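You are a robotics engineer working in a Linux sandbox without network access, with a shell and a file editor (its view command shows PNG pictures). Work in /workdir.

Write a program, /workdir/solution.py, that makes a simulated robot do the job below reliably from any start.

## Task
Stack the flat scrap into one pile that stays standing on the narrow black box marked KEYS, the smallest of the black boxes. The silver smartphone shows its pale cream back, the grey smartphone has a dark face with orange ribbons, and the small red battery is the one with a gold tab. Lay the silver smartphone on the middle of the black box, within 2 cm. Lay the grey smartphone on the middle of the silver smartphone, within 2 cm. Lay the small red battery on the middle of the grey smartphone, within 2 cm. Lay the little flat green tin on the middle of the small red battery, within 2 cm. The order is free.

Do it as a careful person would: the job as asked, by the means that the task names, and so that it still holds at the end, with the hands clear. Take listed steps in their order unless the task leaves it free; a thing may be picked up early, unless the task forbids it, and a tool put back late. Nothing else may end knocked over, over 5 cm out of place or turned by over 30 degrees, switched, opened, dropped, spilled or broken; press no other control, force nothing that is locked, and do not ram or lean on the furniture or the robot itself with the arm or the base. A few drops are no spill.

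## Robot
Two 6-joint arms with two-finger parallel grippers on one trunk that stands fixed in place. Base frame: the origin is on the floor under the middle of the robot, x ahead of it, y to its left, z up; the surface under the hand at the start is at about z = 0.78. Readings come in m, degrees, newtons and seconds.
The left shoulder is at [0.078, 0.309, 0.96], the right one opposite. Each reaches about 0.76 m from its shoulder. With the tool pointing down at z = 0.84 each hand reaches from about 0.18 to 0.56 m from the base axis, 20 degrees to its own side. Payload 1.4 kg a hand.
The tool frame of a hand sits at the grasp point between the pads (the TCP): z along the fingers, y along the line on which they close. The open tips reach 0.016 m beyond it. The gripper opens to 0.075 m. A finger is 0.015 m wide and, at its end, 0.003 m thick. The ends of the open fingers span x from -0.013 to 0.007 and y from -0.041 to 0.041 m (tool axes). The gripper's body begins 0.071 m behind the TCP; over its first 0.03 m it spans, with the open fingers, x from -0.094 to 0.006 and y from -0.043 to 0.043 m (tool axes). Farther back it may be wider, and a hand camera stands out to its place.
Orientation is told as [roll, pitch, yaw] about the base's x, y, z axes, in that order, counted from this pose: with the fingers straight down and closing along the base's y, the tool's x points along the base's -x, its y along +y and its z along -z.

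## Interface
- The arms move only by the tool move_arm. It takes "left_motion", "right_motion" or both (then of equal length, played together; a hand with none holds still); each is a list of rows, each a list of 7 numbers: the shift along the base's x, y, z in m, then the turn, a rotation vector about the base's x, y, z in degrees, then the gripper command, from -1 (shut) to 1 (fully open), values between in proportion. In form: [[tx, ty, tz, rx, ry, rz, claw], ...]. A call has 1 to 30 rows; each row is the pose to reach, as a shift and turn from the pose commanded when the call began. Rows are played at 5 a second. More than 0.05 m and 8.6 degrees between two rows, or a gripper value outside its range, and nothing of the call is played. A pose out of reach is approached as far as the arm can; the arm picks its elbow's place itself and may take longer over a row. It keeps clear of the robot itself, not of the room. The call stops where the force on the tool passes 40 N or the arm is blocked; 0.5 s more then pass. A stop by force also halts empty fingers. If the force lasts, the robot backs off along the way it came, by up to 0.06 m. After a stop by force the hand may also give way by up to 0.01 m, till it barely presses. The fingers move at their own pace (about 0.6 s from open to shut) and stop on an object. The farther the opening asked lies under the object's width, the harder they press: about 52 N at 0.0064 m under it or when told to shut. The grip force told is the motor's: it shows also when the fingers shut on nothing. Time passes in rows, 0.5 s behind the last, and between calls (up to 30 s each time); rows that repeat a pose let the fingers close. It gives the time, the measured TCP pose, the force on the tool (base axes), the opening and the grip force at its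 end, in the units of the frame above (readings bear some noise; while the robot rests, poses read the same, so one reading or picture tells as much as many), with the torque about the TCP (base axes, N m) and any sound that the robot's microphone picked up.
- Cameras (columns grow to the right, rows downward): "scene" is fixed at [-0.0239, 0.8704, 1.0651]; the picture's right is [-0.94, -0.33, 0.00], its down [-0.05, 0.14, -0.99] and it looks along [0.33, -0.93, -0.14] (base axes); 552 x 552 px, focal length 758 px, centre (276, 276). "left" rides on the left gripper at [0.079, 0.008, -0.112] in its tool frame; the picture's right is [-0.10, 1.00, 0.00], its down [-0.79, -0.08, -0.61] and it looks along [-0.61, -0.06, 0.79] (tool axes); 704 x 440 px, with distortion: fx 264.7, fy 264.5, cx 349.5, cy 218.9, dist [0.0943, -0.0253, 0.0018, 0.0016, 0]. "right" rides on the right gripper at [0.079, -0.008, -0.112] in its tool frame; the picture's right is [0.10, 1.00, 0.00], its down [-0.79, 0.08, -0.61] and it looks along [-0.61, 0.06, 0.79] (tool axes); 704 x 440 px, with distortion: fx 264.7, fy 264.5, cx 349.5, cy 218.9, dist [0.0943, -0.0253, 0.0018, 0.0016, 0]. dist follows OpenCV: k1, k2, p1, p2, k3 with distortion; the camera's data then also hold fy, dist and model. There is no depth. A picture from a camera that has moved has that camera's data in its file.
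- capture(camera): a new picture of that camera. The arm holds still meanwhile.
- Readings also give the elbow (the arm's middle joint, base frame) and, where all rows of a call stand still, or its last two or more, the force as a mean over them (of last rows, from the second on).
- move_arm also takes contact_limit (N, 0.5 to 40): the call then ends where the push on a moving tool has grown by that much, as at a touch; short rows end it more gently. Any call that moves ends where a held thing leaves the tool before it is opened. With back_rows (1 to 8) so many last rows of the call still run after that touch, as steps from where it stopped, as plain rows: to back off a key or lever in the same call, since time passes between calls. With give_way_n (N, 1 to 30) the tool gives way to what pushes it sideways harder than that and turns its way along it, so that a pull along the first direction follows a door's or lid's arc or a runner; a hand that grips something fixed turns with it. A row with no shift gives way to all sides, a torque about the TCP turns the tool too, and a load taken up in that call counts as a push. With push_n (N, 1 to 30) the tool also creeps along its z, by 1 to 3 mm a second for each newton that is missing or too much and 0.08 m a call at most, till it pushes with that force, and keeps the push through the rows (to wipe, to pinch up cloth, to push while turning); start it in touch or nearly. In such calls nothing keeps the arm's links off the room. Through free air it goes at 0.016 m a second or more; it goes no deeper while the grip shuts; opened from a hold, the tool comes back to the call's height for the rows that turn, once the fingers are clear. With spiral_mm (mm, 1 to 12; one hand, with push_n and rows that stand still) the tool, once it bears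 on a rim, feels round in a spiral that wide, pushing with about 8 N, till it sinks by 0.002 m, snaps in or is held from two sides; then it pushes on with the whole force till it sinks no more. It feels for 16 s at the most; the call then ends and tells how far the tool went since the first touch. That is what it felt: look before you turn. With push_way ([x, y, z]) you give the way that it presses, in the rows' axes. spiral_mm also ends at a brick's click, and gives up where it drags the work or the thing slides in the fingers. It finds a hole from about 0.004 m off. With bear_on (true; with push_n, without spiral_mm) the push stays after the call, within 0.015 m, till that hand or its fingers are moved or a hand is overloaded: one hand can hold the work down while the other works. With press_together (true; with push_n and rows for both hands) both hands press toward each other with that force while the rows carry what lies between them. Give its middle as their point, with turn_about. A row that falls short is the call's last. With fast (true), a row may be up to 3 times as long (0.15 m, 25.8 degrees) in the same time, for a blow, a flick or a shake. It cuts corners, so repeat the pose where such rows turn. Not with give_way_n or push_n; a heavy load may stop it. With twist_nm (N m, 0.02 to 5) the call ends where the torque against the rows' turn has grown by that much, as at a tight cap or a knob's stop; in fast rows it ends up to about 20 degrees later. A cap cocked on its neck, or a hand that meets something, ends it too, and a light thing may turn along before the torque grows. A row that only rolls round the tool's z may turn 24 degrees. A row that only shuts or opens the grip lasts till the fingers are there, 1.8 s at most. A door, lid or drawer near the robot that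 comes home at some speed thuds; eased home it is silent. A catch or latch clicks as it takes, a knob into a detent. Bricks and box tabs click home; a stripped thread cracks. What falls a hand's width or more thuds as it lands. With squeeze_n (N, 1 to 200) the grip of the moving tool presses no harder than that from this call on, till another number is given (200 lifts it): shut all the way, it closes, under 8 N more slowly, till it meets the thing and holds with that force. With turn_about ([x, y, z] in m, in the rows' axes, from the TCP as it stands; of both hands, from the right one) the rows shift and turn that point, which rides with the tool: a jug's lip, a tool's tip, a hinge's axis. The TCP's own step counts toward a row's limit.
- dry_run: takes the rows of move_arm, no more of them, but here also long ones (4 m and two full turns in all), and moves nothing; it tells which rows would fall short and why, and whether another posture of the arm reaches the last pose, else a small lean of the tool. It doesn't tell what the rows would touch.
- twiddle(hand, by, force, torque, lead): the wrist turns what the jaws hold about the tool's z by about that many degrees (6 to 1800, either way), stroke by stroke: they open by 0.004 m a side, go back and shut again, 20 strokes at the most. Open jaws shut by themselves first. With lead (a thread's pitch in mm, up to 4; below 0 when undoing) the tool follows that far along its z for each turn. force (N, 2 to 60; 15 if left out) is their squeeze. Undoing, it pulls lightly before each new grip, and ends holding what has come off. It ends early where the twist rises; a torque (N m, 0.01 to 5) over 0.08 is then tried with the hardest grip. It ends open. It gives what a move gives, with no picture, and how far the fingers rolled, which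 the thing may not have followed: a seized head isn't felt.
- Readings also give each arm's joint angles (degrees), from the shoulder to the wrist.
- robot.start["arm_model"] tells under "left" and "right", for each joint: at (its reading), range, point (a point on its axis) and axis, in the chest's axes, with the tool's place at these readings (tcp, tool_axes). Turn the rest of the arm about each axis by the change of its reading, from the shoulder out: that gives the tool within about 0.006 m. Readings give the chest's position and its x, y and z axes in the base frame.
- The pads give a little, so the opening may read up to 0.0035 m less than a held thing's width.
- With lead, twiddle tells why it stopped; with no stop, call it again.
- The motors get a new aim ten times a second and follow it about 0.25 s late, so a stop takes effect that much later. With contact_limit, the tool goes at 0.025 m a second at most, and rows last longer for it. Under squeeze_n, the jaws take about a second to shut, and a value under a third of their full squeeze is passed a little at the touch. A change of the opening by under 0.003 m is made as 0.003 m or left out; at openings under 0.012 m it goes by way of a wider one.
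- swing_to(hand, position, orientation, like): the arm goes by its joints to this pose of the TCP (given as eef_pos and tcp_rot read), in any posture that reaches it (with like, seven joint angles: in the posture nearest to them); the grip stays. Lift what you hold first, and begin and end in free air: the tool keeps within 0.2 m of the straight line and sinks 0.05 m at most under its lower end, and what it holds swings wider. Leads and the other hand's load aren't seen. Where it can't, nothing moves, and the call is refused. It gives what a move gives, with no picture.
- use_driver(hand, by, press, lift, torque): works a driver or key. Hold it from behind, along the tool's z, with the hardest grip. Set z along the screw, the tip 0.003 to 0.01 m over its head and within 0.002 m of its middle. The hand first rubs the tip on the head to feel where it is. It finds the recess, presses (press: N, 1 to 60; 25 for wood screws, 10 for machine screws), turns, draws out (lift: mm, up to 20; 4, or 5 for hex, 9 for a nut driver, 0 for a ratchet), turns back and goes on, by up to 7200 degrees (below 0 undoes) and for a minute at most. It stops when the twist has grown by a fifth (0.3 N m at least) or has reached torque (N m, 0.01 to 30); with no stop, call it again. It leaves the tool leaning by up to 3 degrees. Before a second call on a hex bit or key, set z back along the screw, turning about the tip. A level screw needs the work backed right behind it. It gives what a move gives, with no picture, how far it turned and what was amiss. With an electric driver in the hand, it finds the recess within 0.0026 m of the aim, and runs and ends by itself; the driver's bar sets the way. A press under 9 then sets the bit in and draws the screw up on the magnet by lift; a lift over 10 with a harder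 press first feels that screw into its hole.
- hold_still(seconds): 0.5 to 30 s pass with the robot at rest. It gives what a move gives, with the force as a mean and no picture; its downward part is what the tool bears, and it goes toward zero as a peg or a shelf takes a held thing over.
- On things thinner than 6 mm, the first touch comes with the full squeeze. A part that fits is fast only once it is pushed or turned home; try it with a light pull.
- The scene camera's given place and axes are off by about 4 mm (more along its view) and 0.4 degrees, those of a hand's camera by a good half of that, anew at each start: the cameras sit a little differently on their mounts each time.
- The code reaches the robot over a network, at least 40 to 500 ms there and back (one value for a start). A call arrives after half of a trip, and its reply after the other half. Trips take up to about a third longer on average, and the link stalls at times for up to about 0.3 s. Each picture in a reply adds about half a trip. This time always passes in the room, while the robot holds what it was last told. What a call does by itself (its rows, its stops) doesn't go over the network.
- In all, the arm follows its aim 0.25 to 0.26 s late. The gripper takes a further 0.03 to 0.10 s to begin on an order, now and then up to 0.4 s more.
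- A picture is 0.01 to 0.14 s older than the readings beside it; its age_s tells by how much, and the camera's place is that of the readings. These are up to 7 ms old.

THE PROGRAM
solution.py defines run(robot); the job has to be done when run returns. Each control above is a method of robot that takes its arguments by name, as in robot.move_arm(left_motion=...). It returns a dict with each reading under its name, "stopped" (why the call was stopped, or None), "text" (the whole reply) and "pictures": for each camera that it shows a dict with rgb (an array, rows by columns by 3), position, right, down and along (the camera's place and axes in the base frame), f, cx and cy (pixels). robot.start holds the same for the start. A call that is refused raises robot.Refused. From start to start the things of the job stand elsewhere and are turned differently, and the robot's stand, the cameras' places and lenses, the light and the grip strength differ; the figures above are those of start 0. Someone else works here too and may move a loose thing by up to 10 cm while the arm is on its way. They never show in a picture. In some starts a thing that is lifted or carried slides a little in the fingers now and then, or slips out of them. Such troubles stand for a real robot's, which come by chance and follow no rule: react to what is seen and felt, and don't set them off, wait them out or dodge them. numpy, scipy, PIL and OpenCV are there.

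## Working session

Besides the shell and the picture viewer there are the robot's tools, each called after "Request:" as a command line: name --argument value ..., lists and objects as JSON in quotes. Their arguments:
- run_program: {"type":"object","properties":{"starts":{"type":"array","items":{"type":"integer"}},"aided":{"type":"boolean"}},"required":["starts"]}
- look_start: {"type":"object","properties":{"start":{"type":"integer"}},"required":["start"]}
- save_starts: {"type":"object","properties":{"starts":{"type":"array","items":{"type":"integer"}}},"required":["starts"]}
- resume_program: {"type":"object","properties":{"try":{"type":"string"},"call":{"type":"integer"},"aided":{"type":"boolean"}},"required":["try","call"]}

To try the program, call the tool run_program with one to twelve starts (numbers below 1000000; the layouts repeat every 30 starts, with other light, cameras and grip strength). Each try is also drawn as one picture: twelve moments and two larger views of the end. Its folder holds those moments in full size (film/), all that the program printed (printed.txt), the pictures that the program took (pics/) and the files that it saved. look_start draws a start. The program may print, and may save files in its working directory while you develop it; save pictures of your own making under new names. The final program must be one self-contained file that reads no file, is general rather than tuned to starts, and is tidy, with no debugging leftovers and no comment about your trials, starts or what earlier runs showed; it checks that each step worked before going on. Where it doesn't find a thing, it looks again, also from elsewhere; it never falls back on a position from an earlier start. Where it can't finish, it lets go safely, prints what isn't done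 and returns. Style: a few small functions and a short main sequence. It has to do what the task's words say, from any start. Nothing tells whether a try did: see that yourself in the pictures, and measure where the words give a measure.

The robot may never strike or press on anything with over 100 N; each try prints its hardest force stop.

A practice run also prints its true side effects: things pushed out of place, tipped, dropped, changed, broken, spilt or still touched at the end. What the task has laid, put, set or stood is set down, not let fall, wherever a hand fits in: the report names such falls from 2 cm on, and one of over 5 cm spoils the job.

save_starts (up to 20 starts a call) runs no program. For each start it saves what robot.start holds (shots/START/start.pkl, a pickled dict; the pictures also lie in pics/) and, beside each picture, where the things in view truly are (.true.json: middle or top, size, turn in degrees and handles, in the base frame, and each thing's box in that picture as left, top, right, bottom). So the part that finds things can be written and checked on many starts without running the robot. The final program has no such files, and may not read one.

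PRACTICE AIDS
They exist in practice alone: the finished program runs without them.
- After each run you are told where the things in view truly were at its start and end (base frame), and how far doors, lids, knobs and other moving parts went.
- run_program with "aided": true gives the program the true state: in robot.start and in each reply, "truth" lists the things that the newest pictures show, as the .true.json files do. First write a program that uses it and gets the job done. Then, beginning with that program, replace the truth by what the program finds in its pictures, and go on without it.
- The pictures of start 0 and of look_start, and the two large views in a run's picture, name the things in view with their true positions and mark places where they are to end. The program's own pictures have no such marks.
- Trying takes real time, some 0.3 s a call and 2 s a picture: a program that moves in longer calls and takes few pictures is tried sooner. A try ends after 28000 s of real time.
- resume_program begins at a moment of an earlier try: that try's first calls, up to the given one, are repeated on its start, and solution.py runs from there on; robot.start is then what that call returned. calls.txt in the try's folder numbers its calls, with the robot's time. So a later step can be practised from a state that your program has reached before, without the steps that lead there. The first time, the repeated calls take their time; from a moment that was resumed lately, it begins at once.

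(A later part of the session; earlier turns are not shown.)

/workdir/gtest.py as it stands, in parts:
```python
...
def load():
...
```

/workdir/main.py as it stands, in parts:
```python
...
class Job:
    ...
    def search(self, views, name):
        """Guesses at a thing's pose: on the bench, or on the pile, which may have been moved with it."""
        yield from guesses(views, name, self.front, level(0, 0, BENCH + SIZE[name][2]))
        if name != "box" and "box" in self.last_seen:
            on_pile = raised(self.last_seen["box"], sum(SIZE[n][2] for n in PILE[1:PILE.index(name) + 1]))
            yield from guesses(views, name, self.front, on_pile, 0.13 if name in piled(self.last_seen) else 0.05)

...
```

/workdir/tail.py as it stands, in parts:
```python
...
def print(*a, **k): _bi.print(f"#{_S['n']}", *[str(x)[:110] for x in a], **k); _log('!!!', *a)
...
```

```bash
cd /workdir && cat tail.py && cat fault.py && cat mkfault.py && cat lg.sh && cat vw.py && ls runs | tail -30 && ls runs/016_start10 | head -20
```

```text
# ======== development logging ========
import pickle as _pk, time as _tm, sys as _sys, builtins as _bi
np.set_printoptions(precision=1, suppress=True, linewidth=200)
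_U = np.array([1e3] * 3 + [57.3] * 3)
_S = {'n': 0, 'views': [], 'truth': {}}
_F = open('log.txt', 'w')
def _log(*a): _bi.print(*a, file=_F, flush=True)
def print(*a, **k): _bi.print(f"#{_S['n']}", *[str(x)[:110] for x in a], **k); _log('!!!', *a)
def _p6(T):
    return np.r_[T[:3, 3] * 1e3, Rotation.from_matrix(T[:3, :3]).as_euler('ZYX', degrees=True)]
def _who(k=2):
    f = _sys._getframe(k); o = []
    while f and len(o) < 3:
        if not f.f_code.co_name.startswith(('_', '<')): o.append(f.f_code.co_name)
        f = f.f_back
    return '<'.join(o)
_play = Arm.play
def _lplay(self, poses, **o):
    b = self.pose()
    try: _play(self, poses, **o)
    finally:
        r = self.reply
        _log(f"  #{_S['n']} t{r['clock']} {self.name[0]} {_who()} n{len(poses)} ask{offset(poses[-1], b)[:3]*1e3} got{offset(self.pose(), b)[:3]*1e3} rot{offset(self.pose(), poses[-1])[3:]*57.3} z{tip_height(self.pose())*1e3:.1f} F{r[self.name+'_wrist_force']} o{r[self.name+'_opening']} g{r[self.name+'_gripper_force']}", *[f'{k}:{v}' for k, v in r.items() if 'sound' in k or 'heard' in k], *([r['text'][:400]] if r['stopped'] else []))
Arm.play = _lplay
_rest = Arm.rest
def _lrest(self):
    b = self.pose(); c = _S['n']; _rest(self); k = _S['n'] - c
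    if np.linalg.norm(offset(self.pose(), b)[:3]) > 0.0005: _log('  REST', k, offset(self.pose(), b) * _U)
Arm.rest = _lrest
_view = Arm.view
def _lview(self):
    v = _view(self); v.n = _S['n']; v.arm = self.name; v.free0 = v.free.copy(); v.gap = self.gap(); _S['views'].append(v); return v
Arm.view = _lview
_corr = Arm.correct
def _lcorr(self, shift):
    _corr(self, shift); _log('CORRECT', self.name, shift * 1e3, '->', self.mount[:3, 3] * 1e3)
Arm.correct = _lcorr
_align = align
def align(views, fixed=()):
    b = [v.hand() for v in views]; out = _align(views, fixed)
    if len(views) == 1: _log(f"LOOK #{views[0].n} specks {len(out)} change{offset(views[0].hand(), b[0])*_U} err{offset(views[0].hand(), views[0].read @ views[0].mount)*_U} tipz {tip_height(views[0].hand())*1e3:.1f}")
    else: _log('SURVEY', len(out), 'front', np.percentile(out[:, 0], 0.3).round(3))
    return out
_fit = fit
def fit(views, name, pose, ways=LYING):
    s, T = _fit(views, name, pose, ways)
    if _sys._getframe(1).f_code.co_name != '<genexpr>':
        _log(f"  FIT {_who()} {name} s={s:.2f} own{offset(inv(pose) @ T, np.eye(4))*_U} at{_p6(T)}")
        views[0].__dict__.setdefault('fits', []).append((name, pose, T, s, _who()))
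    elif s > 0.4: _log(f"    guess {name} s={s:.2f} at{_p6(T)}")
    return s, T
_fa = Job.find_all
def _lfa(self, views):
    f = _fa(self, views)
    for n in PILE: _log('FOUND', n, _p6(f[n]) if n in f else None)
    return f
Job.find_all = _lfa
_plan = plan
def plan(things, name, *a):
    t = _tm.process_time(); g, goal = _plan(things, name, *a)
    _log('PLAN', g.name, g.arm.name, Rotation.from_matrix(g.pose[:3, :3] @ DOWN).as_euler('ZYX', degrees=True), 'open', round(g.opening, 3), 'strain', np.round(g.arm.strains(things[g.name] @ g.pose), 1), np.round(g.arm.strains(goal @ g.pose), 1), 'to', _p6(goal), 'cpu', round(_tm.process_time() - t, 1))
    if goal[2, 3] < 0.8: print('via bench:', g.name)
    return g, goal
class _Proxy:
    def __init__(s, r):
        s.r = r; s.start = dict(r.start); s.Refused = r.Refused
        if not {'left', 'right'} <= set(s.start.get('pictures') or {}):
            s.start['pictures'] = {c: r.capture(camera=c)['pictures'][c] for c in ('left', 'right')}
    def __getattr__(s, k):
        def f(**a):
            _S['n'] += 1; return getattr(s.r, k)(**a)
        return f
_SEED = {}
_init = Job.__init__
def _linit(self, robot):
    _init(self, robot); self.last_seen = {n: level(x / 1e3, y / 1e3, z / 1e3, a) for n, (x, y, z, a) in _SEED.items()}
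Job.__init__ = _linit
_run = run
def run(robot):
    try: _run(_Proxy(robot))
    finally:
        _log('CPU', _tm.process_time(), 'calls', _S['n'], 'pictures', len(_S['views']))
        _pk.dump([{**{k: x for k, x in v.__dict__.items() if k not in ('picture', 'free', 'free0', 'marks', 'rays')}, 'picture': {**v.picture, 'rgb': cv2.imencode('.png', v.picture['rgb'])[1]}, 'free': cv2.imencode('.png', v.free0)[1]} for v in _S['views']], open('views.pkl', 'wb'))

# ======== fault injection (aided practice only) ========
_BOXES = @BOXES@
_FAULTS = @FAULTS@
_place = Job.place
def _fplace(self, goal):
    name, arm = self.held.name, self.held.arm
    f = _S.get('fault', {})
    if name not in f or goal[2, 3] < 0.8: return _place(self, goal)
    dx, dy, h, *on = f.pop(name)
    if on: goal = frame(self.things[on[0]][:3, 3] + [0, 0, SIZE[name][2]], goal[:3, :3])
    base = self.things[on[0] if on else BELOW[name]]
    hand = level(*(base[:2, :2] @ [dx / 1e3, dy / 1e3]), h / 1e3) @ goal @ self.held.pose
    self.carry(hand); arm.settle(hand); arm.set_opening(WIDE); arm.travel(None, tip_height(arm.pose()) + 0.04)
    print('INJECTED', name, dx, dy, h, on)
    arm.set_opening(0)
Job.place = _fplace
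_surv = Job.survey
def _fsurv(self, shift):
    try: _surv(self, shift)
    finally:
        for n, t in _S['truth'].items(): _log('TRUE', n, t)
Job.survey = _fsurv
_cap = _Proxy.__getattr__
def _fget(s, k):
    f = _cap(s, k)
    def g(**a):
        r = f(**a)
        for t in r.get('truth') or []:
            if t['name'] in ('old smartphone', 'spares box', 'small scrap battery', 'solder wick tin', 'phone display'):
                _S['truth'][t['name'] + str(round(max(t['size']), 3))] = (np.array(t['centre']) * 1e3, *[(k, v) for k, v in t.items() if k not in ('name', 'centre', 'size', 'box', 'handles')])
        return r
    return g
_Proxy.__getattr__ = _fget
_run2 = run
def run(robot):
    b = [t['centre'][:2] for t in robot.start['truth'] if t['name'] == 'spares box']
    k = min(_BOXES, key=lambda k: np.linalg.norm(np.subtract(_BOXES[k], b[0])))
    _S['fault'] = dict(_FAULTS.get(k, {}))
    _run2(robot)
import kin,sys
F=eval(sys.argv[1])
B={s:kin.things(s)['box']['centre'][:2] for s in F}
open('solution.py','w').write(open('main.py').read()+open('tail.py').read()+open('fault.py').read().replace('@BOXES@',repr(B)).replace('@FAULTS@',repr(F)))
#!/bin/bash
# lg.sh run from to : log lines between call numbers
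awk -v a=$2 -v b=$3 '{ if (match($0,/#[0-9]+/)) n=substr($0,RSTART+1,RLENGTH-1)+0; if (n>=a && n<=b) print }' runs/$1/log.txt | sed -e 's/<build<run//; s/<build//; s/  */ /g; s/\[ /[/g' | cut -c1-${4:-170}
import pickle, numpy as np, cv2, main as M
def loadviews(d):
    out=[]
    for x in pickle.load(open(d+'/views.pkl','rb')):
        v=M.View.__new__(M.View); v.__dict__.update(x)
        v.picture={**x['picture'],'rgb':cv2.imdecode(x['picture']['rgb'],1)}; v.free=cv2.imdecode(x['free'],0)
        out.append(v)
    return out
def sheet(d,ns,out,crop=(202,20,502,300),scale=1.5,cols=3,marks=False):
    V={v.n:v for v in loadviews(d)}; ims=[]
    for n in ns:
        v=V[n]; im=v.picture['rgb'][...,::-1].copy()
        x0,y0,x1,y1=crop; im=cv2.resize(im[y0:y1,x0:x1],None,fx=scale,fy=scale,interpolation=cv2.INTER_CUBIC)
        if marks:
            for name,p0,T,s,w in getattr(v,'fits',[]):
                if w.startswith('find'): continue
                l,wd,h=M.SIZE[name]
                P=v.project(M.apply(T,M.outline(l*1e3,wd*1e3,1)/1000))
                cv2.polylines(im,[((P-[x0,y0]+.5)*scale*16).astype(np.int32)],True,(255,255,0),1,cv2.LINE_AA,4)
        cv2.putText(im,str(n),(4,18),0,0.6,(0,255,255),2); ims.append(im)
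    while len(ims)%cols: ims.append(ims[0]*0)
    cv2.imwrite(out,np.vstack([np.hstack(ims[i:i+cols]) for i in range(0,len(ims),cols)]))
011_start36
011_start37
011_start46
011_start52
011_start55
012_start32
012_start36
013_start32
014_start38
014_start40
014_start41
014_start45
014_start47
014_start48
014_start51
014_start53
014_start57
014_start58
014_start59
014_start86
015_start63
015_start73
015_start82
015_start87
016_start0
016_start10
016_start11
016_start4
016_start8
016_start9
calls.txt
film
film.png
log.txt
pics
printed.txt
solution.py
views.pkl
```

```bash
cd /workdir && ./lg.sh 016_start10 270 345 220
```

```text
 #270 t490.3 r move<travel<pick n3 ask[0. 0. 10.9] got[-0.5 -0.5 10.4] rot[-0.1 0. 0.1] z74.5 F[-0.2, 0.4, -1.8] o0.0653 g0.1
 #271 t492.6 r move<travel<pick n7 ask[31.1 -103.9 0.6] got[32.5 -101. 5. ] rot[0.6 -0.5 0.1] z79.3 F[0.9, 1.6, -0.6] o0.0722 g0.1
LOOK #273 specks 865 change[0.3 0.3 1.3 -0.2 -0.2 0.1] err[1. 5.3 0. 0.9 -0.6 3.5] tipz 80.6
 FIT locate<confirm<pick grey phone s=0.79 own[-0.8 -0.6 0. 0. 0. -0.3] at[370. -170.7 789.5 -90.1 0. 0. ]
 #274 t496.9 r move<settle<pick n7 ask[-2.3 -2.3 -45.6] got[0.6 -1.5 -38.4] rot[0.6 -1.1 0. ] z42.2 F[1.0, 0.9, 1.7] o0.0722 g0.0
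 #275 t498.3 r move<settle<pick n3 ask[-2.9 -0.8 -7.2] got[-3.2 -0.8 -7.8] rot[-0.1 -0.1 0.1] z34.4 F[-0.4, 0.4, 1.5] o0.0722 g0.0
LOOK #276 specks 500 change[0.6 -0.9 -0.2 0.2 -0.1 -0.1] err[1.6 4.4 -0.1 1.1 -0.7 3.4] tipz 34.3
 FIT locate<confirm<pick grey phone s=0.82 own[-0. 0. 0. 0. 0. 0.2] at[370. -170.7 789.5 -89.9 0. 0. ]
 #277 t500.8 r move<settle<pick n4 ask[-0.3 1. -19.3] got[-1.1 0.4 -20.5] rot[-0.3 0.4 -0.1] z13.8 F[-0.9, -1.1, 0.5] o0.0722 g0.0
 #278 t502.0 r move<settle<pick n2 ask[0.8 0.6 1.2] got[0.8 0.6 -0.4] rot[-0.1 0.2 -0.1] z13.4 F[0.1, -0.1, 0.4] o0.0722 g0.0
 #279 t503.2 r move<settle<pick n2 ask[0. -0. 1.6] got[-0.3 -0.1 -0.1] rot[-0.1 0.2 -0.1] z13.3 F[1.9, 1.1, 0.2] o0.0722 g0.2
 #280 t504.3 r move<settle<pick n2 ask[0.3 0.1 1.7] got[-0.3 -0.1 0.3] rot[-0.2 0.2 -0.1] z13.6 F[2.8, 1.1, 0.2] o0.0722 g0.0
LOOK #281 specks 353 change[0.4 -0.8 -0.6 0. 0.1 -0.2] err[2. 3.6 -0.7 1.2 -0.6 3.3] tipz 13.0
 FIT locate<confirm<pick grey phone s=0.79 own[0.1 0. 0. 0. 0. 0. ] at[370. -170.7 789.5 -89.9 0. 0. ]
 #282 t506.3 r lower<straddle<pick n2 ask[0.3 0.9 -5.2] got[1.7 1.2 -2. ] rot[0.3 -0.3 -0.1] z10.9 F[1.4, -0.1, 0.9] o0.0722 g0.1
 #283 t507.5 r lower<straddle<pick n2 ask[-1.4 -0.3 -4.4] got[-2. -0.1 -3.2] rot[0.2 -0.3 0. ] z7.8 F[-3.4, -2.9, 1.1] o0.0722 g0.0
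 #284 t508.7 r lower<straddle<pick n2 ask[0.6 -0.2 -3.1] got[-0.8 -0.4 -2.3] rot[0.1 0. 0. ] z5.5 F[-3.1, -1.1, 0.5] o0.0722 g0.1
 #285 t509.9 r lower<straddle<pick n2 ask[1.4 0.2 -2.2] got[-0.4 -0.4 -3.5] rot[-0.2 0.4 -0.1] z2.0 F[-3.0, -2.3, 0.9] o0.0722 g0.1
 #286 t511.1 r lower<straddle<pick n2 ask[0. 0. -2.] got[0.9 0.7 -0.7] rot[0.1 -0.2 0.1] z1.3 F[-1.5, -1.7, 1.0] o0.0722 g0.0
 #287 t512.3 r lower<straddle<pick n2 ask[0. 0. -2.] got[0.3 0.2 -1.9] rot[0. 0. -0.1] z-0.6 F[-3.3, -1.5, 0.6] o0.0722 g0.4
 #288 t513.5 r lower<straddle<pick n2 ask[0. 0. -2.] got[0.1 0. -0.1] rot[0. 0. 0.] z-0.7 F[-2.6, -1.0, 2.1] o0.0722 g0.4
 #289 t514.7 r lower<straddle<pick n2 ask[0. 0. -2.] got[0. 0.1 -0.1] rot[-0. -0. 0.1] z-0.8 F[-2.6, -1.1, 4.8] o0.0722 g0.1
 #290 t515.9 r lower<straddle<pick n2 ask[0. 0. 4.] got[-0.1 -0.1 0.2] rot[0. 0. -0.1] z-0.6 F[-2.4, -2.7, 1.8] o0.0722 g0.1
CORRECT right [0. 0. 0.6] -> [-0.4 -3.8 135.5]
 #291 t518.1 r set_opening<pick n6 ask[0. 0. 0.] got[-0.1 -0.1 -0.1] rot[0. 0.1 -0.1] z-0.1 F[-3.7, -0.9, 1.2] o0.0492 g52.7
LOOK #292 specks 300 change[-0.1 0.6 0.3 0. -0.1 0.1] err[1.9 4.1 0.2 1.2 -0.7 3.4] tipz 0.2
 FIT pick grey phone s=0.79 own[-0.1 -0.7 0. 0. 0. 2. ] at[369.3 -170.6 789.5 -87.9 0. 0. ]
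CORRECT right [0.1 0. -0. ] -> [-0.5 -3.8 135.5]
 #293 t520.1 r lift<pick n2 ask[0. 0. 4.] got[0.1 -0.2 0.2] rot[0. 0. 0.] z0.4 F[-1.7, 0.2, 0.8] o0.0492 g52.9
 #294 t521.3 r lift<pick n2 ask[-0.1 0.2 4. ] got[-1.5 -0.7 0.6] rot[-0.2 0.4 0.1] z1.1 F[-1.7, -1.1, -2.5] o0.0492 g53.2
 #295 t522.5 r lift<pick n2 ask[1.4 0.9 4. ] got[0.3 0.2 1.5] rot[-0.3 0.5 0.1] z2.6 F[-0.1, -1.1, -1.9] o0.0492 g53.0
 #296 t523.7 r lift<pick n2 ask[1.1 0.7 4. ] got[0.9 0.2 2.3] rot[-0.1 0.2 -0. ] z4.8 F[1.6, 0.4, -2.9] o0.0492 g52.8
 #297 t525.4 r lift<pick n2 ask[0.2 0.5 4. ] got[1.8 1.8 7.5] rot[0.2 -0.5 0.1] z12.3 F[5.5, 2.4, -3.0] o0.0478 g53.0
LOOK #298 specks 407 change[-0.1 -0.5 -0.4 -0. 0.2 -0.1] err[1.9 3.7 -0.2 1.1 -0.5 3.3] tipz 11.9
 FIT locate<watch_hold<aim grey phone s=0.64 own[8.8 0.4 0. -0. 0. -0.2] at[371.7 -178.5 801.2 -88.1 0.1 0.3]
 FIT locate<watch_hold<aim grey phone s=0.79 own[-7.9 -0.5 -8.4 1.3 -0.1 1.2] at[371. -170.6 792.8 -87. 0. 1.7]
 #299 t528.3 r move<travel<carry n5 ask[0. 0. 36.1] got[-1.1 -0.8 35. ] rot[-0. 0.2 0. ] z46.9 F[-1.3, -0.6, -3.0] o0.0478 g52.4
 #300 t530.7 r move<travel<carry n8 ask[61.5 113. 1.1] got[64.5 113.5 8.7] rot[0.5 -1.2 -0.1] z55.5 F[-5.4, -4.9, -0.9] o0.0478 g52.9
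LOOK #302 specks 555 change[-0.3 0.6 -0.4 -0.1 0. -0. ] err[1.6 4.3 -0.6 1. -0.5 3.3] tipz 55.1
 FIT locate<watch_hold<aim grey phone s=0.65 own[-1. 0. -0. 0. 0. -0.2] at[433.2 -64.1 844.4 -97.3 0.5 1.1]
 FIT locate<watch_hold<aim grey phone s=0.81 own[-6. -0.5 -7.3 2.5 0. 1.1] at[433.6 -58. 837.2 -96.2 0.6 3.6]
 FIT locate<confirm<aim silver phone s=0.78 own[0. 0. 0. 0. 0. -0.3] at[340.3 -66.4 808. -97.3 0. 0. ]
 #303 t535.5 r move<travel<carry n6 ask[-92.3 -8.4 -7.3] got[-90.7 -9.6 -13.4] rot[-1.2 0.5 0.2] z42.0 F[4.2, 2.5, -0.7] o0.0478 g53.1
 #305 t538.2 r move<settle<place n3 ask[-1.5 1.2 13.6] got[-1.8 1.6 12.4] rot[-0.1 0.1 -0.2] z54.4 F[2.4, 1.4, -0.8] o0.0478 g52.7
LOOK #306 specks 716 change[0.1 -0.3 -0.2 0.2 0. 0. ] err[1.7 4. -0.8 1.2 -0.5 3.3] tipz 54.1
 FIT locate<watch_hold<place grey phone s=0.77 own[-0. -0.1 0. 0. -0. -0.2] at[340. -66.1 836.1 -97.6 0.1 -0.1]
 #307 t540.4 r move<settle<place n2 ask[0.2 -0.2 -5.6] got[-0.6 0.7 -2.7] rot[0.5 0.1 -0.1] z51.4 F[0.3, 0.0, -0.5] o0.0478 g52.6
 #308 t541.6 r move<settle<place n2 ask[0.8 -0.9 -2.9] got[0.9 0.2 -1.1] rot[0.5 -0.2 -0.1] z50.3 F[3.3, 2.1, 0.1] o0.0478 g52.9
 #309 t542.8 r move<settle<place n2 ask[-0.1 -1.1 -1.8] got[0.2 -0.5 -0.2] rot[0.4 -0.3 0.1] z50.1 F[2.0, 1.0, 1.3] o0.0478 g52.8
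 #310 t544.0 r move<settle<place n2 ask[-0.3 -0.6 -1.6] got[-0.2 -0.7 -0.4] rot[0.2 -0.2 -0. ] z49.7 F[-1.4, -1.7, 0.1] o0.0478 g52.9
LOOK #311 specks 696 change[-0.9 0.6 0.5 0.1 0. -0. ] err[0.7 4.6 -0.3 1.3 -0.4 3.3] tipz 50.2
 FIT locate<watch_hold<place grey phone s=0.78 own[-0. 0. -0. 0. -0. 0.] at[339.5 -65.8 832.1 -97.3 0.3 0.1]
 #312 t546.1 r lower<place n2 ask[0.8 -0.5 -5.9] got[-0.5 -1.3 -5.7] rot[-0.4 0.3 0. ] z44.6 F[-2.1, -1.1, -0.4] o0.0478 g52.7
 #313 t547.3 r lower<place n2 ask[1.3 0.8 -3.6] got[2.9 2.4 -2.4] rot[0.3 -0.3 -0.1] z42.1 F[-1.2, -0.7, 0.6] o0.0478 g52.5
 #314 t548.5 r lower<place n2 ask[-1.6 -1.6 -2.6] got[-1.9 -2.2 -2.9] rot[-0.1 0.1 0.2] z39.2 F[-4.8, -4.6, 0.1] o0.0478 g53.2
 #315 t549.7 r lower<place n2 ask[0. 0. -2.] got[0.2 -0.1 -1.9] rot[-0.1 0. -0. ] z37.3 F[-1.4, -1.3, 1.1] o0.0478 g52.6
 #316 t550.9 r lower<place n2 ask[0. 0. -2.] got[0.8 0.7 -0.5] rot[0.2 -0.1 -0.1] z36.8 F[-0.3, -0.7, -0.1] o0.0478 g52.2
 #317 t552.1 r lower<place n2 ask[0. 0. -2.] got[-0.3 -0.3 -1.9] rot[0. 0. 0.] z34.9 F[-0.5, -1.2, 2.0] o0.0478 g52.5
 #318 t553.3 r lower<place n2 ask[0. 0. -2.] got[0.6 0.6 -1.7] rot[0.1 -0.1 0. ] z33.2 F[-1.1, -0.6, 0.6] o0.0478 g52.7
 #319 t554.5 r lower<place n2 ask[0. 0. -2.] got[-0.2 -0.3 -2.5] rot[0. 0. 0.] z30.7 F[-0.8, -1.0, 2.0] o0.0478 g52.8
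 #320 t555.7 r lower<place n2 ask[0. 0. -2.] got[0.5 -0.1 -0.7] rot[0. 0. 0.] z30.0 F[-1.1, -1.2, 2.2] o0.0478 g52.8
!!! Setback: the grey phone doesn't come to rest at the right height.
 #322 t558.4 r move<travel<carry n3 ask[0. 0. 18.1] got[-5.2 -4.1 5. ] rot[-1.4 1.4 0.1] z35.1 F[-0.3, -0.2, -2.1] o0.0478 g53.0
 #323 t559.8 r move<travel<carry n3 ask[5.2 4.1 13.1] got[5.6 4.8 12.8] rot[-0.3 0.2 0.1] z47.7 F[-3.1, -1.7, -2.3] o0.0478 g53.0
 #324 t563.8 r move<travel<carry n16 ask[47.5 29. 0.1] got[49.7 32.1 9.8] rot[0.6 -0.8 0.4] z57.4 F[0.0, 0.2, 0.5] o0.0478 g52.4
 #325 t567.8 r move<travel<carry n16 ask[45.4 26. -9.5] got[45.3 25.8 -11.3] rot[1.6 0.9 -0.1] z46.4 F[6.6, 4.3, 1.0] o0.0478 g53.0
 REST 2 [-0.5 -0.2 -0.7 0. 0. 0. ]
LOOK #328 specks 727 change[-2.9 -3. 0.6 -0.6 -0.8 0.3] err[-2.2 1.6 0.2 0.7 -1.2 3.6] tipz 46.2
 #329 t572.4 r lower<put_down<run n2 ask[3.5 3.3 -6. ] got[3.4 1.5 -3.2] rot[0.2 -0.1 -0.1] z42.9 F[-5.6, -3.2, -0.2] o0.0478 g52.7
 #330 t573.6 r lower<put_down<run n2 ask[0.1 1.8 -6. ] got[0.7 0.9 -6.4] rot[-0.1 0.3 -0. ] z36.5 F[-4.1, -3.2, -0.6] o0.0478 g52.5
 #331 t574.8 r lower<put_down<run n2 ask[-0.6 0.9 -6. ] got[1.6 2.5 -3.4] rot[0. -0.4 0.1] z33.1 F[1.2, -0.3, 1.2] o0.0478 g53.2
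 #332 t576.0 r lower<put_down<run n2 ask[-2.2 -1.6 -6. ] got[-3.2 -2.1 -7.9] rot[-0.2 0.2 -0.3] z25.2 F[-5.7, -3.9, 0.9] o0.0478 g53.0
 #333 t577.2 r lower<put_down<run n2 ask[1. 0.5 -6. ] got[2.5 1.7 -2.5] rot[0.1 -0.6 -0.2] z22.7 F[0.3, -0.5, 1.7] o0.0478 g52.7
 #334 t578.4 r lower<put_down<run n2 ask[-1.5 -1.2 -6. ] got[-1.1 -1.6 -5.9] rot[0.2 -0.3 -0. ] z16.8 F[-0.3, 0.2, 2.4] o0.0478 g52.5
 #335 t579.5 r lower<put_down<run n2 ask[-0.4 0.4 -3.7] got[-1.8 -0.6 -5.3] rot[-0.2 0.3 0.1] z11.5 F[-2.3, -2.2, 1.8] o0.0478 g52.4
 #336 t580.8 r lower<put_down<run n2 ask[0. 0. -2.] got[-1. -0.1 -4.5] rot[-0.3 0.4 0. ] z7.0 F[-5.2, -4.0, 0.6] o0.0478 g52.6
 #337 t581.9 r lower<put_down<run n2 ask[0. 0. -2.] got[0.2 -0.1 -0.2] rot[0. 0. 0.] z6.8 F[-3.6, -2.7, 0.9] o0.0478 g52.7
 #338 t583.2 r lower<put_down<run n2 ask[0. 0. -2.] got[0.8 0.5 -1.7] rot[0.1 -0.1 -0. ] z5.1 F[-2.2, -2.4, 1.4] o0.0478 g52.8
 #339 t584.4 r lower<put_down<run n2 ask[0. 0. -2.] got[1.5 0.8 -0.4] rot[0.2 -0.4 -0. ] z4.7 F[-0.3, -0.4, 1.2] o0.0478 g53.3
 #340 t585.6 r lower<put_down<run n2 ask[0. 0. -2.] got[0.1 0.5 -1.1] rot[0.1 -0.1 -0. ] z3.6 F[-0.1, 0.0, 1.5] o0.0478 g52.8
 #341 t586.8 r lower<put_down<run n2 ask[0. 0. -2.] got[-0.1 0. -1.4] rot[-0.1 0.1 0. ] z2.2 F[-0.4, 0.1, 2.6] o0.0478 g52.9
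 #342 t588.0 r lower<put_down<run n2 ask[0. 0. -2.] got[0.1 -0.2 -0.1] rot[0. 0. 0.] z2.1 F[-1.2, -0.9, 2.6] o0.0478 g52.6
 #343 t589.2 r lower<put_down<run n2 ask[0. 0. -2.] got[0.3 -0.3 -0.1] rot[0.1 0.1 -0.1] z2.0 F[-0.2, -0.3, 3.1] o0.0478 g53.0
 #344 t590.4 r lower<put_down<run n2 ask[0. 0. 4.] got[-0.3 0.3 0.2] rot[0.1 -0.1 0.1] z2.2 F[1.4, 0.1, 3.2] o0.0478 g53.2
 #345 t591.6 r lift<let_go<put_down n2 ask[0. 0. 1.2] got[0.2 -0.2 0.1] rot[-0.1 0.1 0. ] z2.3 F[0.7, 0.7, 2.0] o0.0478 g53.0
```

```bash
cd /workdir && for d in runs/0*; do [ -f $d/log.txt ] || continue; awk -v d=$d '/^PLAN/{p=$2" "$3} /^!!!/{ if ($0 ~ /empty|slid|lost|slipp/) print d, p, "|", prev, "|", $0 } /^  #/{prev=$1" "$4" "$(NF-1); match($0,/ z[-0-9.]+ /); prev=prev substr($0,RSTART,RLENGTH)}' $d/log.txt; done | grep -v '^runs/016' | cut -c1-190
```

```text
runs/009_start1 grey phone | #108 move<travel<carry o0.049 z57.2  | !!! Setback: the grey phone has slid in the fingers.
runs/014_start57 silver phone | #116 move<travel<carry o0.051 z56.3  | !!! Setback: the silver phone has slid in the fingers.
```

```bash
cd /workdir && python -c "
import json,glob
t=json.load(open(sorted(glob.glob('shots/10/pics/*right*.true.json')+glob.glob('shots/10/*/*scene*.true.json'))[0]))
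for x in (t if isinstance(t,list) else t.get('things',t)): print(x)
" | cut -c1-260; ls shots/10 shots/10/pics; cat runs/016_start10/printed.txt | head -30
```

```text
{'name': 'old smartphone', 'centre': [0.413, 0.103, 0.784], 'size': [0.094, 0.052, 0.008], 'yaw': -90.0, 'tilt': 0, 'foot_top_z': [0.78, 0.788], 'box': [476, 187, 552, 222]}
{'name': 'spares box', 'centre': [0.341, -0.065, 0.79], 'size': [0.056, 0.024, 0.02], 'yaw': 83.0, 'tilt': 0, 'foot_top_z': [0.78, 0.8], 'box': [399, 136, 449, 168]}
{'name': 'old smartphone', 'centre': [0.37, -0.17, 0.783], 'size': [0.09, 0.05, 0.007], 'yaw': -90.0, 'tilt': 0, 'foot_top_z': [0.78, 0.787], 'box': [310, 138, 379, 177]}
{'name': 'small scrap battery', 'centre': [0.362, 0.068, 0.782], 'size': [0.044, 0.024, 0.005], 'yaw': -90.0, 'tilt': 0, 'foot_top_z': [0.78, 0.785], 'box': [489, 164, 528, 187]}
{'name': 'solder wick tin', 'centre': [0.495, -0.129, 0.783], 'size': [0.029, 0.021, 0.006], 'yaw': -170.0, 'tilt': 0, 'foot_top_z': [0.78, 0.786], 'box': [351, 221, 364, 237]}
{'name': 'phone display', 'centre': [0.37, -0.168, 0.795], 'size': [0.085, 0.049, 0.017], 'yaw': -93.0, 'tilt': 0, 'foot_top_z': [0.787, 0.804], 'box': [312, 140, 379, 182]}
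{'name': 'masking tape roll', 'centre': [0.668, 0.349, 0.928], 'size': [0.041, 0.041, 0.022], 'yaw': 0.0, 'tilt': 90, 'foot_top_z': [0.907, 0.948], 'box': [597, 370, 635, 400]}
{'name': 'iron cord', 'centre': [0.602, -0.302, 0.786], 'corners': [[0.72, -0.245, 0.793], [0.565, -0.2, 0.782], [0.615, -0.477, 0.811], [0.615, -0.477, 0.811]], 'top_z': 0.811, 'box': [145, 246, 314, 310]}
{'name': 'card reader', 'centre': [0.651, 0.318, 0.784], 'size': [0.06, 0.019, 0.009], 'yaw': -178.0, 'tilt': 0, 'foot_top_z': [0.78, 0.789], 'box': [549, 294, 565, 305]}
{'name': 'USB cable plug', 'centre': [0.668, 0.228, 0.898], 'size': [0.028, 0.01, 0.006], 'yaw': -92.0, 'tilt': 90, 'foot_top_z': [0.884, 0.912], 'box': [531, 353, 545, 370]}
shots/10:
pics
start.pkl

shots/10/pics:
000_left.json
000_left.png
000_left.true.json
000_right.json
000_right.png
000_right.true.json
000_scene.json
000_scene.png
000_scene.true.json
#53 Setback: the left arm stopped: stopped in row 8 (left hand): the held thing left the tool; the commanded pose 
#121 INJECTED silver phone 10 15 20 ['tin']
#122 Setback: the left hand is empty.
#177 Setback: the right arm stopped: stopped in row 5 (right hand): the held thing left the tool; the commanded pos
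#320 Setback: the grey phone doesn't come to rest at the right height.
#434 Setback: the grey phone doesn't come to rest at the right height.
#544 Setback: the grey phone doesn't come to rest at the right height.
#663 Setback: the grey phone doesn't come to rest at the right height.
#774 Setback: the grey phone doesn't come to rest at the right height.
#859 Setback: something is in the fingers' way.
#906 Setback: something is in the fingers' way.
#954 Setback: something is in the fingers' way.
#1002 Setback: something is in the fingers' way.
#1085 Setback: the grey phone doesn't come to rest at the right height.
#1195 Setback: the grey phone doesn't come to rest at the right height.
#1289 Setback: the right arm stopped: stopped in row 6 (right hand): the held thing left the tool; the commanded pos
#1363 Setback: the grey phone doesn't come to rest at the right height.
#1407
  Not done: the pile is unchecked or lacks these things:
  grey phone
  battery
  tin
```

```bash
cd /workdir && for d in runs/0*; do [ -f $d/log.txt ] || continue; awk -v d=$d '/^PLAN/{p=$2" "$3} /^  #/{ if ($0 ~ /left the tool/) { match($0,/ z[-0-9.]+ /); z=substr($0,RSTART,RLENGTH); match($0,/ o0[.0-9]* /); print d, p, $1, $4, "n="$5, "prev", pz, z, substr($0,RSTART,RLENGTH)}; match($0,/ z[-0-9.]+ /); pz=substr($0,RSTART,RLENGTH)}' $d/log.txt; done | cut -c1-190
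```

```text
(no output)
```

```bash
cd /workdir && python - <<'E'
import re,glob
# opening changes while holding
for f in sorted(glob.glob('runs/01*/log.txt')):
    name=None;o0=None;lo=hi=None
    for l in open(f):
        if l.startswith('PLAN'): name=' '.join(l.split()[1:3])
        m=re.search(r'#(\d+) t\S+ \w (\S+) n\d+.* z([-\d.]+) F.* o([\d.]+) g([-\d.]+)',l)
        if not m: continue
        n,w,z,o,g=m.groups();o=float(o)*1e3;g=float(g)
        if w.startswith('set_opening<pick'): o0=lo=hi=o;n0=n
        elif o0 is not None:
            if w.startswith('set_opening<let') or o<10 or 'left the tool' in l or w.startswith('set_opening'):
                if max(hi-o0,o0-lo)>0.25: print(f[5:-8],n0,name,round(o0,1),round(lo-o0,1),round(hi-o0,1))
                o0=None
            else: lo=min(lo,o);hi=max(hi,o)
E
```

```text
010_start42 125 grey phone 49.4 -0.4 0.0
010_start43 42 silver phone 51.3 -0.3 0.0
010_start56 256 tin right 28.2 -0.3 0.0
014_start40 46 silver phone 51.2 -0.4 0.0
014_start47 48 silver phone 51.3 -0.3 0.0
015_start63 263 tin right 28.3 -0.3 0.0
016_start10 291 grey phone 49.2 -1.4 0.0
016_start10 406 grey phone 48.1 -0.3 0.0
016_start11 339 tin left 20.3 -0.3 0.0
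016_start11 2228 tin left 20.3 -0.3 0.0
016_start11 3977 tin left 28.1 0.0 0.6
016_start11 4034 tin left 20.3 -0.3 0.0
016_start11 4725 tin left 20.3 -0.3 0.0
016_start11 5358 tin left 28.4 -0.3 0.0
```

```bash
cd /workdir && for d in runs/0*; do [ -f $d/log.txt ] || continue; awk -v d=$d '/^PLAN/{p=$2" "$3} /^  #/{ match($0,/ z[-0-9.]+ /); z=substr($0,RSTART,RLENGTH); match($0,/ o0[.0-9]* /); o=substr($0,RSTART,RLENGTH); last=$1" "$4" "$5" prev"pz z o; pz=z} /^!!!.*(left the tool|is empty)/{print d, p, last}' $d/log.txt; done | grep -v 016_start11 | cut -c1-190
```

```text
runs/011_start31 silver phone #56 move<travel<carry n22 prev z41.7  z60.0  o0.0 
runs/011_start55 silver phone #59 move<travel<carry n12 prev z41.4  z55.1  o0.0 
runs/012_start32 silver phone #56 move<travel<carry n5 prev z9.5  z47.9  o0.0 
runs/013_start32 battery left #118 move<travel<carry n17 prev z71.9  z76.4  o0.0 
runs/014_start38 silver phone #53 move<travel<carry n5 prev z8.1  z46.5  o0.0 
runs/014_start38 grey phone #173 move<travel<carry n5 prev z11.2  z50.0  o0.0 
runs/014_start45 grey phone #117 move<travel<carry n6 prev z9.5  z49.5  o0.0 
runs/014_start45 grey phone #167 move<travel<carry n5 prev z10.8  z48.1  o0.0 
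runs/014_start53 silver phone #55 move<travel<carry n25 prev z54.5  z46.9  o0.0 
runs/016_start0 silver phone #66 set_opening<build<run n6 prev z79.5  z79.9  o0.0 
runs/016_start10 silver phone #53 move<travel<carry n13 prev z43.0  z59.1  o0.0 
runs/016_start10 silver phone #122 set_opening<build<run n6 prev z67.3  z71.3  o0.0 
runs/016_start10 silver phone #177 move<travel<carry n5 prev z11.2  z44.8  o0.0 
runs/016_start10 grey phone #1289 move<travel<carry n6 prev z10.6  z52.2  o0.0 
runs/016_start4 silver phone #63 set_opening<build<run n6 prev z72.8  z73.0  o0.0 
runs/016_start8 silver phone #54 move<travel<carry n27 prev z43.0  z51.8  o0.0 
runs/016_start8 grey phone #194 set_opening<build<run n6 prev z82.6  z83.8  o0.0 
runs/016_start9 battery left #205 set_opening<build<run n6 prev z96.4  z100.0  o0.0 
```

```bash
cd /workdir && head -40 runs/016_start11/printed.txt | cut -c1-150; grep -E '^(PLAN|!!!|TRUE|FOUND)' runs/016_start11/log.txt | head -90 | sed -e 's/  */ /g' | cut -c1-170
```

```text
#135 Setback: the silver phone isn't where the grey phone can be laid on it.
#190 via bench: tin
#253 via bench: tin
#315 via bench: tin
#377 via bench: tin
#443 via bench: tin
#446 Setback: a move was refused: row 1 steps farther than a row can; nothing moved.
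#470 via bench: tin
#527 via bench: tin
#602 via bench: tin
#605 Setback: a move was refused: row 1 steps farther than a row can; nothing moved.
#629 via bench: tin
#696 via bench: tin
#754 via bench: tin
#814 via bench: tin
#875 via bench: tin
#939 via bench: tin
#1007 via bench: tin
#1067 via bench: tin
#1131 via bench: tin
#1186 via bench: tin
#1272 via bench: tin
#1331 via bench: tin
#1397 via bench: tin
#1467 via bench: tin
#1528 via bench: tin
#1584 via bench: tin
#1643 via bench: tin
#1698 via bench: tin
#1767 via bench: tin
#1828 via bench: tin
#1911 via bench: tin
#1973 via bench: tin
#2038 via bench: tin
#2085 Setback: the tin doesn't come to rest at the right height.
#2148 via bench: tin
#2209 via bench: tin
#2264 via bench: tin
#2323 via bench: tin
#2326 Setback: a move was refused: row 1 steps farther than a row can; nothing moved.
FOUND box [326.8 -24.2 800. -52.6 0. 0. ]
FOUND silver phone [416.8 225.9 788. -89.2 0. 0. ]
FOUND grey phone [ 367. -115.6 789.5 -89.7 0. 0. ]
FOUND battery [498.8 70.1 785. -89.8 0. 0. ]
FOUND tin [461.3 -18.1 786. 91.5 0. 0. ]
TRUE old smartphone0.094 (array([426., 225., 784.]), ('yaw', -90.0), ('tilt', 0), ('foot_top_z', [0.78, 0.788]))
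TRUE spares box0.056 (array([331., -28., 790.]), ('yaw', -52.0), ('tilt', 0), ('foot_top_z', [0.78, 0.8]))
TRUE old smartphone0.09 (array([ 370., -120., 783.]), ('yaw', -90.0), ('tilt', 0), ('foot_top_z', [0.78, 0.787]))
TRUE small scrap battery0.044 (array([506., 66., 782.]), ('yaw', -90.0), ('tilt', 0), ('foot_top_z', [0.78, 0.785]))
TRUE solder wick tin0.029 (array([467., -23., 783.]), ('yaw', -89.0), ('tilt', 0), ('foot_top_z', [0.78, 0.786]))
TRUE phone display0.085 (array([ 370., -118., 795.]), ('yaw', -93.0), ('tilt', 0), ('foot_top_z', [0.787, 0.804]))
PLAN silver phone left [0. 0. 0.] open 0.074 strain [-1.7 -1.2 -4. -1.6] [-0. -0.5 -5.8 -6.2] to [326.8 -24.2 808. -52.6 0. 0. ] cpu 0.1
PLAN grey phone right [180. -10. 0.] open 0.072 strain [-2. -1.7 -3.7 -2.7] [-1.4 -1.1 -4.3 -1.1] to [329.1 -26.4 817.5 -51.8 0. 0. ] cpu 0.1
!!! Setback: the silver phone isn't where the grey phone can be laid on it.
FOUND box [327.2 -24.2 800. -52.2 0. 0. ]
FOUND silver phone [359.3 7.1 788. -43.7 0. 0. ]
FOUND grey phone [ 354.5 -140.5 789.5 134.5 0. 0. ]
FOUND battery [498.9 70.1 785. -89.9 0. 0. ]
FOUND tin [461.2 -18.1 786. 91.6 0. 0. ]
TRUE old smartphone0.094 (array([365., 4., 784.]), ('yaw', -44.0), ('tilt', 0), ('foot_top_z', [0.78, 0.788]))
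TRUE spares box0.056 (array([335., -25., 792.]), ('yaw', -45.0), ('tilt', 90), ('foot_top_z', [0.78, 0.804]))
TRUE old smartphone0.09 (array([ 357., -146., 783.]), ('yaw', 133.0), ('tilt', 0), ('foot_top_z', [0.78, 0.787]))
TRUE small scrap battery0.044 (array([506., 66., 782.]), ('yaw', -90.0), ('tilt', 0), ('foot_top_z', [0.78, 0.785]))
TRUE solder wick tin0.029 (array([467., -23., 783.]), ('yaw', -89.0), ('tilt', 0), ('foot_top_z', [0.78, 0.786]))
TRUE phone display0.085 (array([ 359., -148., 795.]), ('yaw', 131.0), ('tilt', 0), ('foot_top_z', [0.787, 0.804]))
PLAN tin right [ 0. -10. 0.] open 0.043 strain [ 0.4 -0.6 -6.2 -2.8] [-0.1 -1. -5.7 -4.2] to [319.8 80. 786. 90. 0. 0. ] cpu 2.6
!!! via bench: tin
PLAN tin left [180. -10. 0.] open 0.043 strain [-2.4 -1.9 -3.3 -3.2] [-2.4 -1.9 -3.3 -3.2] to [319.8 80. 786. 90. 0. 0. ] cpu 2.9
!!! via bench: tin
PLAN tin left [180. 0. 0.] open 0.043 strain [-1.8 -1.4 -3.9 -3.7] [-1.6 -1.3 -4.1 -6. ] to [319.8 80. 786. 135. 0. 0. ] cpu 2.8
!!! via bench: tin
PLAN tin right [0. 0. 0.] open 0.043 strain [ 0.2 -0.5 -6. -1.6] [ 0.1 -0.5 -5.9 -1.6] to [319.8 80. 786. 135. 0. 0. ] cpu 3.4
!!! via bench: tin
PLAN tin right [180. 0. 0.] open 0.043 strain [-0.4 -0.8 -5.4 0.3] [ 0. -0.5 -5.9 -1.6] to [319.8 80. 786. -45. 0. 0. ] cpu 3.4
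!!! via bench: tin
!!! Setback: a move was refused: row 1 steps farther than a row can; nothing moved.
FOUND box [327.2 -24.2 800. -52.2 0. 0. ]
FOUND silver phone [359.2 7.1 788. -43.6 0. 0. ]
FOUND grey phone [ 354.5 -140.4 789.5 134.6 0. 0. ]
FOUND battery [498.8 70.2 785. -89.9 0. 0. ]
FOUND tin [320.5 78.7 786. 135.5 0. 0. ]
TRUE old smartphone0.094 (array([365., 4., 784.]), ('yaw', -44.0), ('tilt', 0), ('foot_top_z', [0.78, 0.788]))
TRUE spares box0.056 (array([335., -25., 792.]), ('yaw', -45.0), ('tilt', 90), ('foot_top_z', [0.78, 0.804]))
TRUE old smartphone0.09 (array([ 357., -146., 783.]), ('yaw', 133.0), ('tilt', 0), ('foot_top_z', [0.78, 0.787]))
TRUE small scrap battery0.044 (array([506., 66., 782.]), ('yaw', -90.0), ('tilt', 0), ('foot_top_z', [0.78, 0.785]))
TRUE solder wick tin0.029 (array([326., 76., 783.]), ('yaw', -45.0), ('tilt', 0), ('foot_top_z', [0.78, 0.786]))
TRUE phone display0.085 (array([ 359., -148., 795.]), ('yaw', 131.0), ('tilt', 0), ('foot_top_z', [0.787, 0.804]))
PLAN tin left [180. 0. 0.] open 0.043 strain [-1.6 -1.3 -4.2 -6.1] [-1.6 -1.3 -4.1 -6.1] to [319.8 80. 786. 135. 0. 0. ] cpu 2.9
!!! via bench: tin
PLAN tin right [0. 0. 0.] open 0.043 strain [ 0.1 -0.5 -5.9 -1.6] [ 0.1 -0.5 -5.9 -1.5] to [319.8 80. 786. 135. 0. 0. ] cpu 3.5
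!!! via bench: tin
PLAN tin right [180. 0. 0.] open 0.043 strain [-0.3 -0.7 -5.5 0.2] [ 0.1 -0.5 -5.9 -1.6] to [319.8 80. 786. -45. 0. 0. ] cpu 3.1
!!! via bench: tin
!!! Setback: a move was refused: row 1 steps farther than a row can; nothing moved.
FOUND box [327.2 -24.2 800. -52.2 0. 0. ]
FOUND silver phone [359.4 7.1 788. -43.7 0. 0. ]
FOUND grey phone [ 354.5 -140.6 789.5 134.5 0. 0. ]
FOUND battery [498.8 70. 785. -89.6 0. 0. ]
FOUND tin [321.4 80.7 786. 137.2 0. 0. ]
TRUE old smartphone0.094 (array([365., 4., 784.]), ('yaw', -44.0), ('tilt', 0), ('foot_top_z', [0.78, 0.788]))
TRUE spares box0.056 (array([335., -25., 792.]), ('yaw', -45.0), ('tilt', 90), ('foot_top_z', [0.78, 0.804]))
TRUE old smartphone0.09 (array([ 357., -146., 783.]), ('yaw', 133.0), ('tilt', 0), ('foot_top_z', [0.78, 0.787]))
TRUE small scrap battery0.044 (array([506., 66., 782.]), ('yaw', -90.0), ('tilt', 0), ('foot_top_z', [0.78, 0.785]))
TRUE solder wick tin0.029 (array([327., 78., 783.]), ('yaw', -43.0), ('tilt', 0), ('foot_top_z', [0.78, 0.786]))
TRUE phone display0.085 (array([ 359., -148., 795.]), ('yaw', 131.0), ('tilt', 0), ('foot_top_z', [0.787, 0.804]))
PLAN tin right [180. -10. 0.] open 0.043 strain [-0.1 -0.5 -5.7 0.4] [-0.1 -1.1 -5.7 -4.2] to [319.8 80. 786. -90. 0. 0. ] cpu 2.9
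!!! via bench: tin
PLAN tin left [0. 0. 0.] open 0.043 strain [-1.8 -1.4 -3.9 -3.4] [-1.6 -1.3 -4.1 -6.1] to [319.8 80. 786. -45. 0. 0. ] cpu 3.0
!!! via bench: tin
PLAN tin left [0. 0. 0.] open 0.043 strain [-1.6 -1.3 -4.1 -6.1] [-1.6 -1.3 -4.1 -6.1] to [319.8 80. 786. -45. 0. 0. ] cpu 3.0
!!! via bench: tin
PLAN tin left [ 0. -10. 0.] open 0.043 strain [-2.4 -2.1 -3.3 -6. ] [-2.4 -1.9 -3.3 -3.2] to [319.8 80. 786. -90. 0. 0. ] cpu 2.8
!!! via bench: tin
PLAN tin right [180. -10. 0.] open 0.043 strain [-0.1 -1. -5.7 -4.1] [-0.1 -1. -5.7 -4.3] to [319.8 80. 786. -90. 0. 0. ] cpu 2.8
!!! via bench: tin
PLAN tin right [180. -20. 0.] open 0.043 strain [-0.8 -1.9 -4.9 -4.2] [-0.5 -1.3 -5.3 -2.3] to [319.8 80. 786. 180. 0. 0. ] cpu 2.8
!!! via bench: tin
PLAN tin right [-90. -10. 0.] open 0.051 strain [-0.2 -1.1 -5.6 -4.2] [-0.1 -1.1 -5.7 -4.3] to [319.8 80. 786. 180. 0. 0. ] cpu 2.7
!!! via bench: tin
PLAN tin left [ 90. -10. 0.] open 0.051 strain [-2.4 -1.9 -3.3 -3.2] [-2.4 -1.9 -3.3 -3.2] to [319.8 80. 786. 180. 0. 0. ] cpu 2.7
!!! via bench: tin
PLAN tin left [90. 0. 0.] open 0.051 strain [-1.8 -1.4 -3.9 -3.4] [-1.6 -1.3 -4.2 -6. ] to [ 319.8 80. 786. -135. 0. 0. ] cpu 2.7
!!! via bench: tin
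PLAN tin right [-90. 0. 0.] open 0.051 strain [ 0.1 -0.5 -5.9 -1.6] [ 0.1 -0.5 -5.9 -1.6] to [ 319.8 80. 786. -135. 0. 0. ] cpu 3.1
!!! via bench: tin
FOUND box [327.2 -24.2 800. -52.2 0. 0. ]
FOUND silver phone [359.3 7.1 788. -43.7 0. 0. ]
FOUND grey phone [ 354.6 -140.5 789.5 134.6 0. 0. ]
FOUND battery [498.8 70.1 785. -89.7 0. 0. ]
FOUND tin [ 319.5 77.7 786. -134.9 0. 0. ]
```

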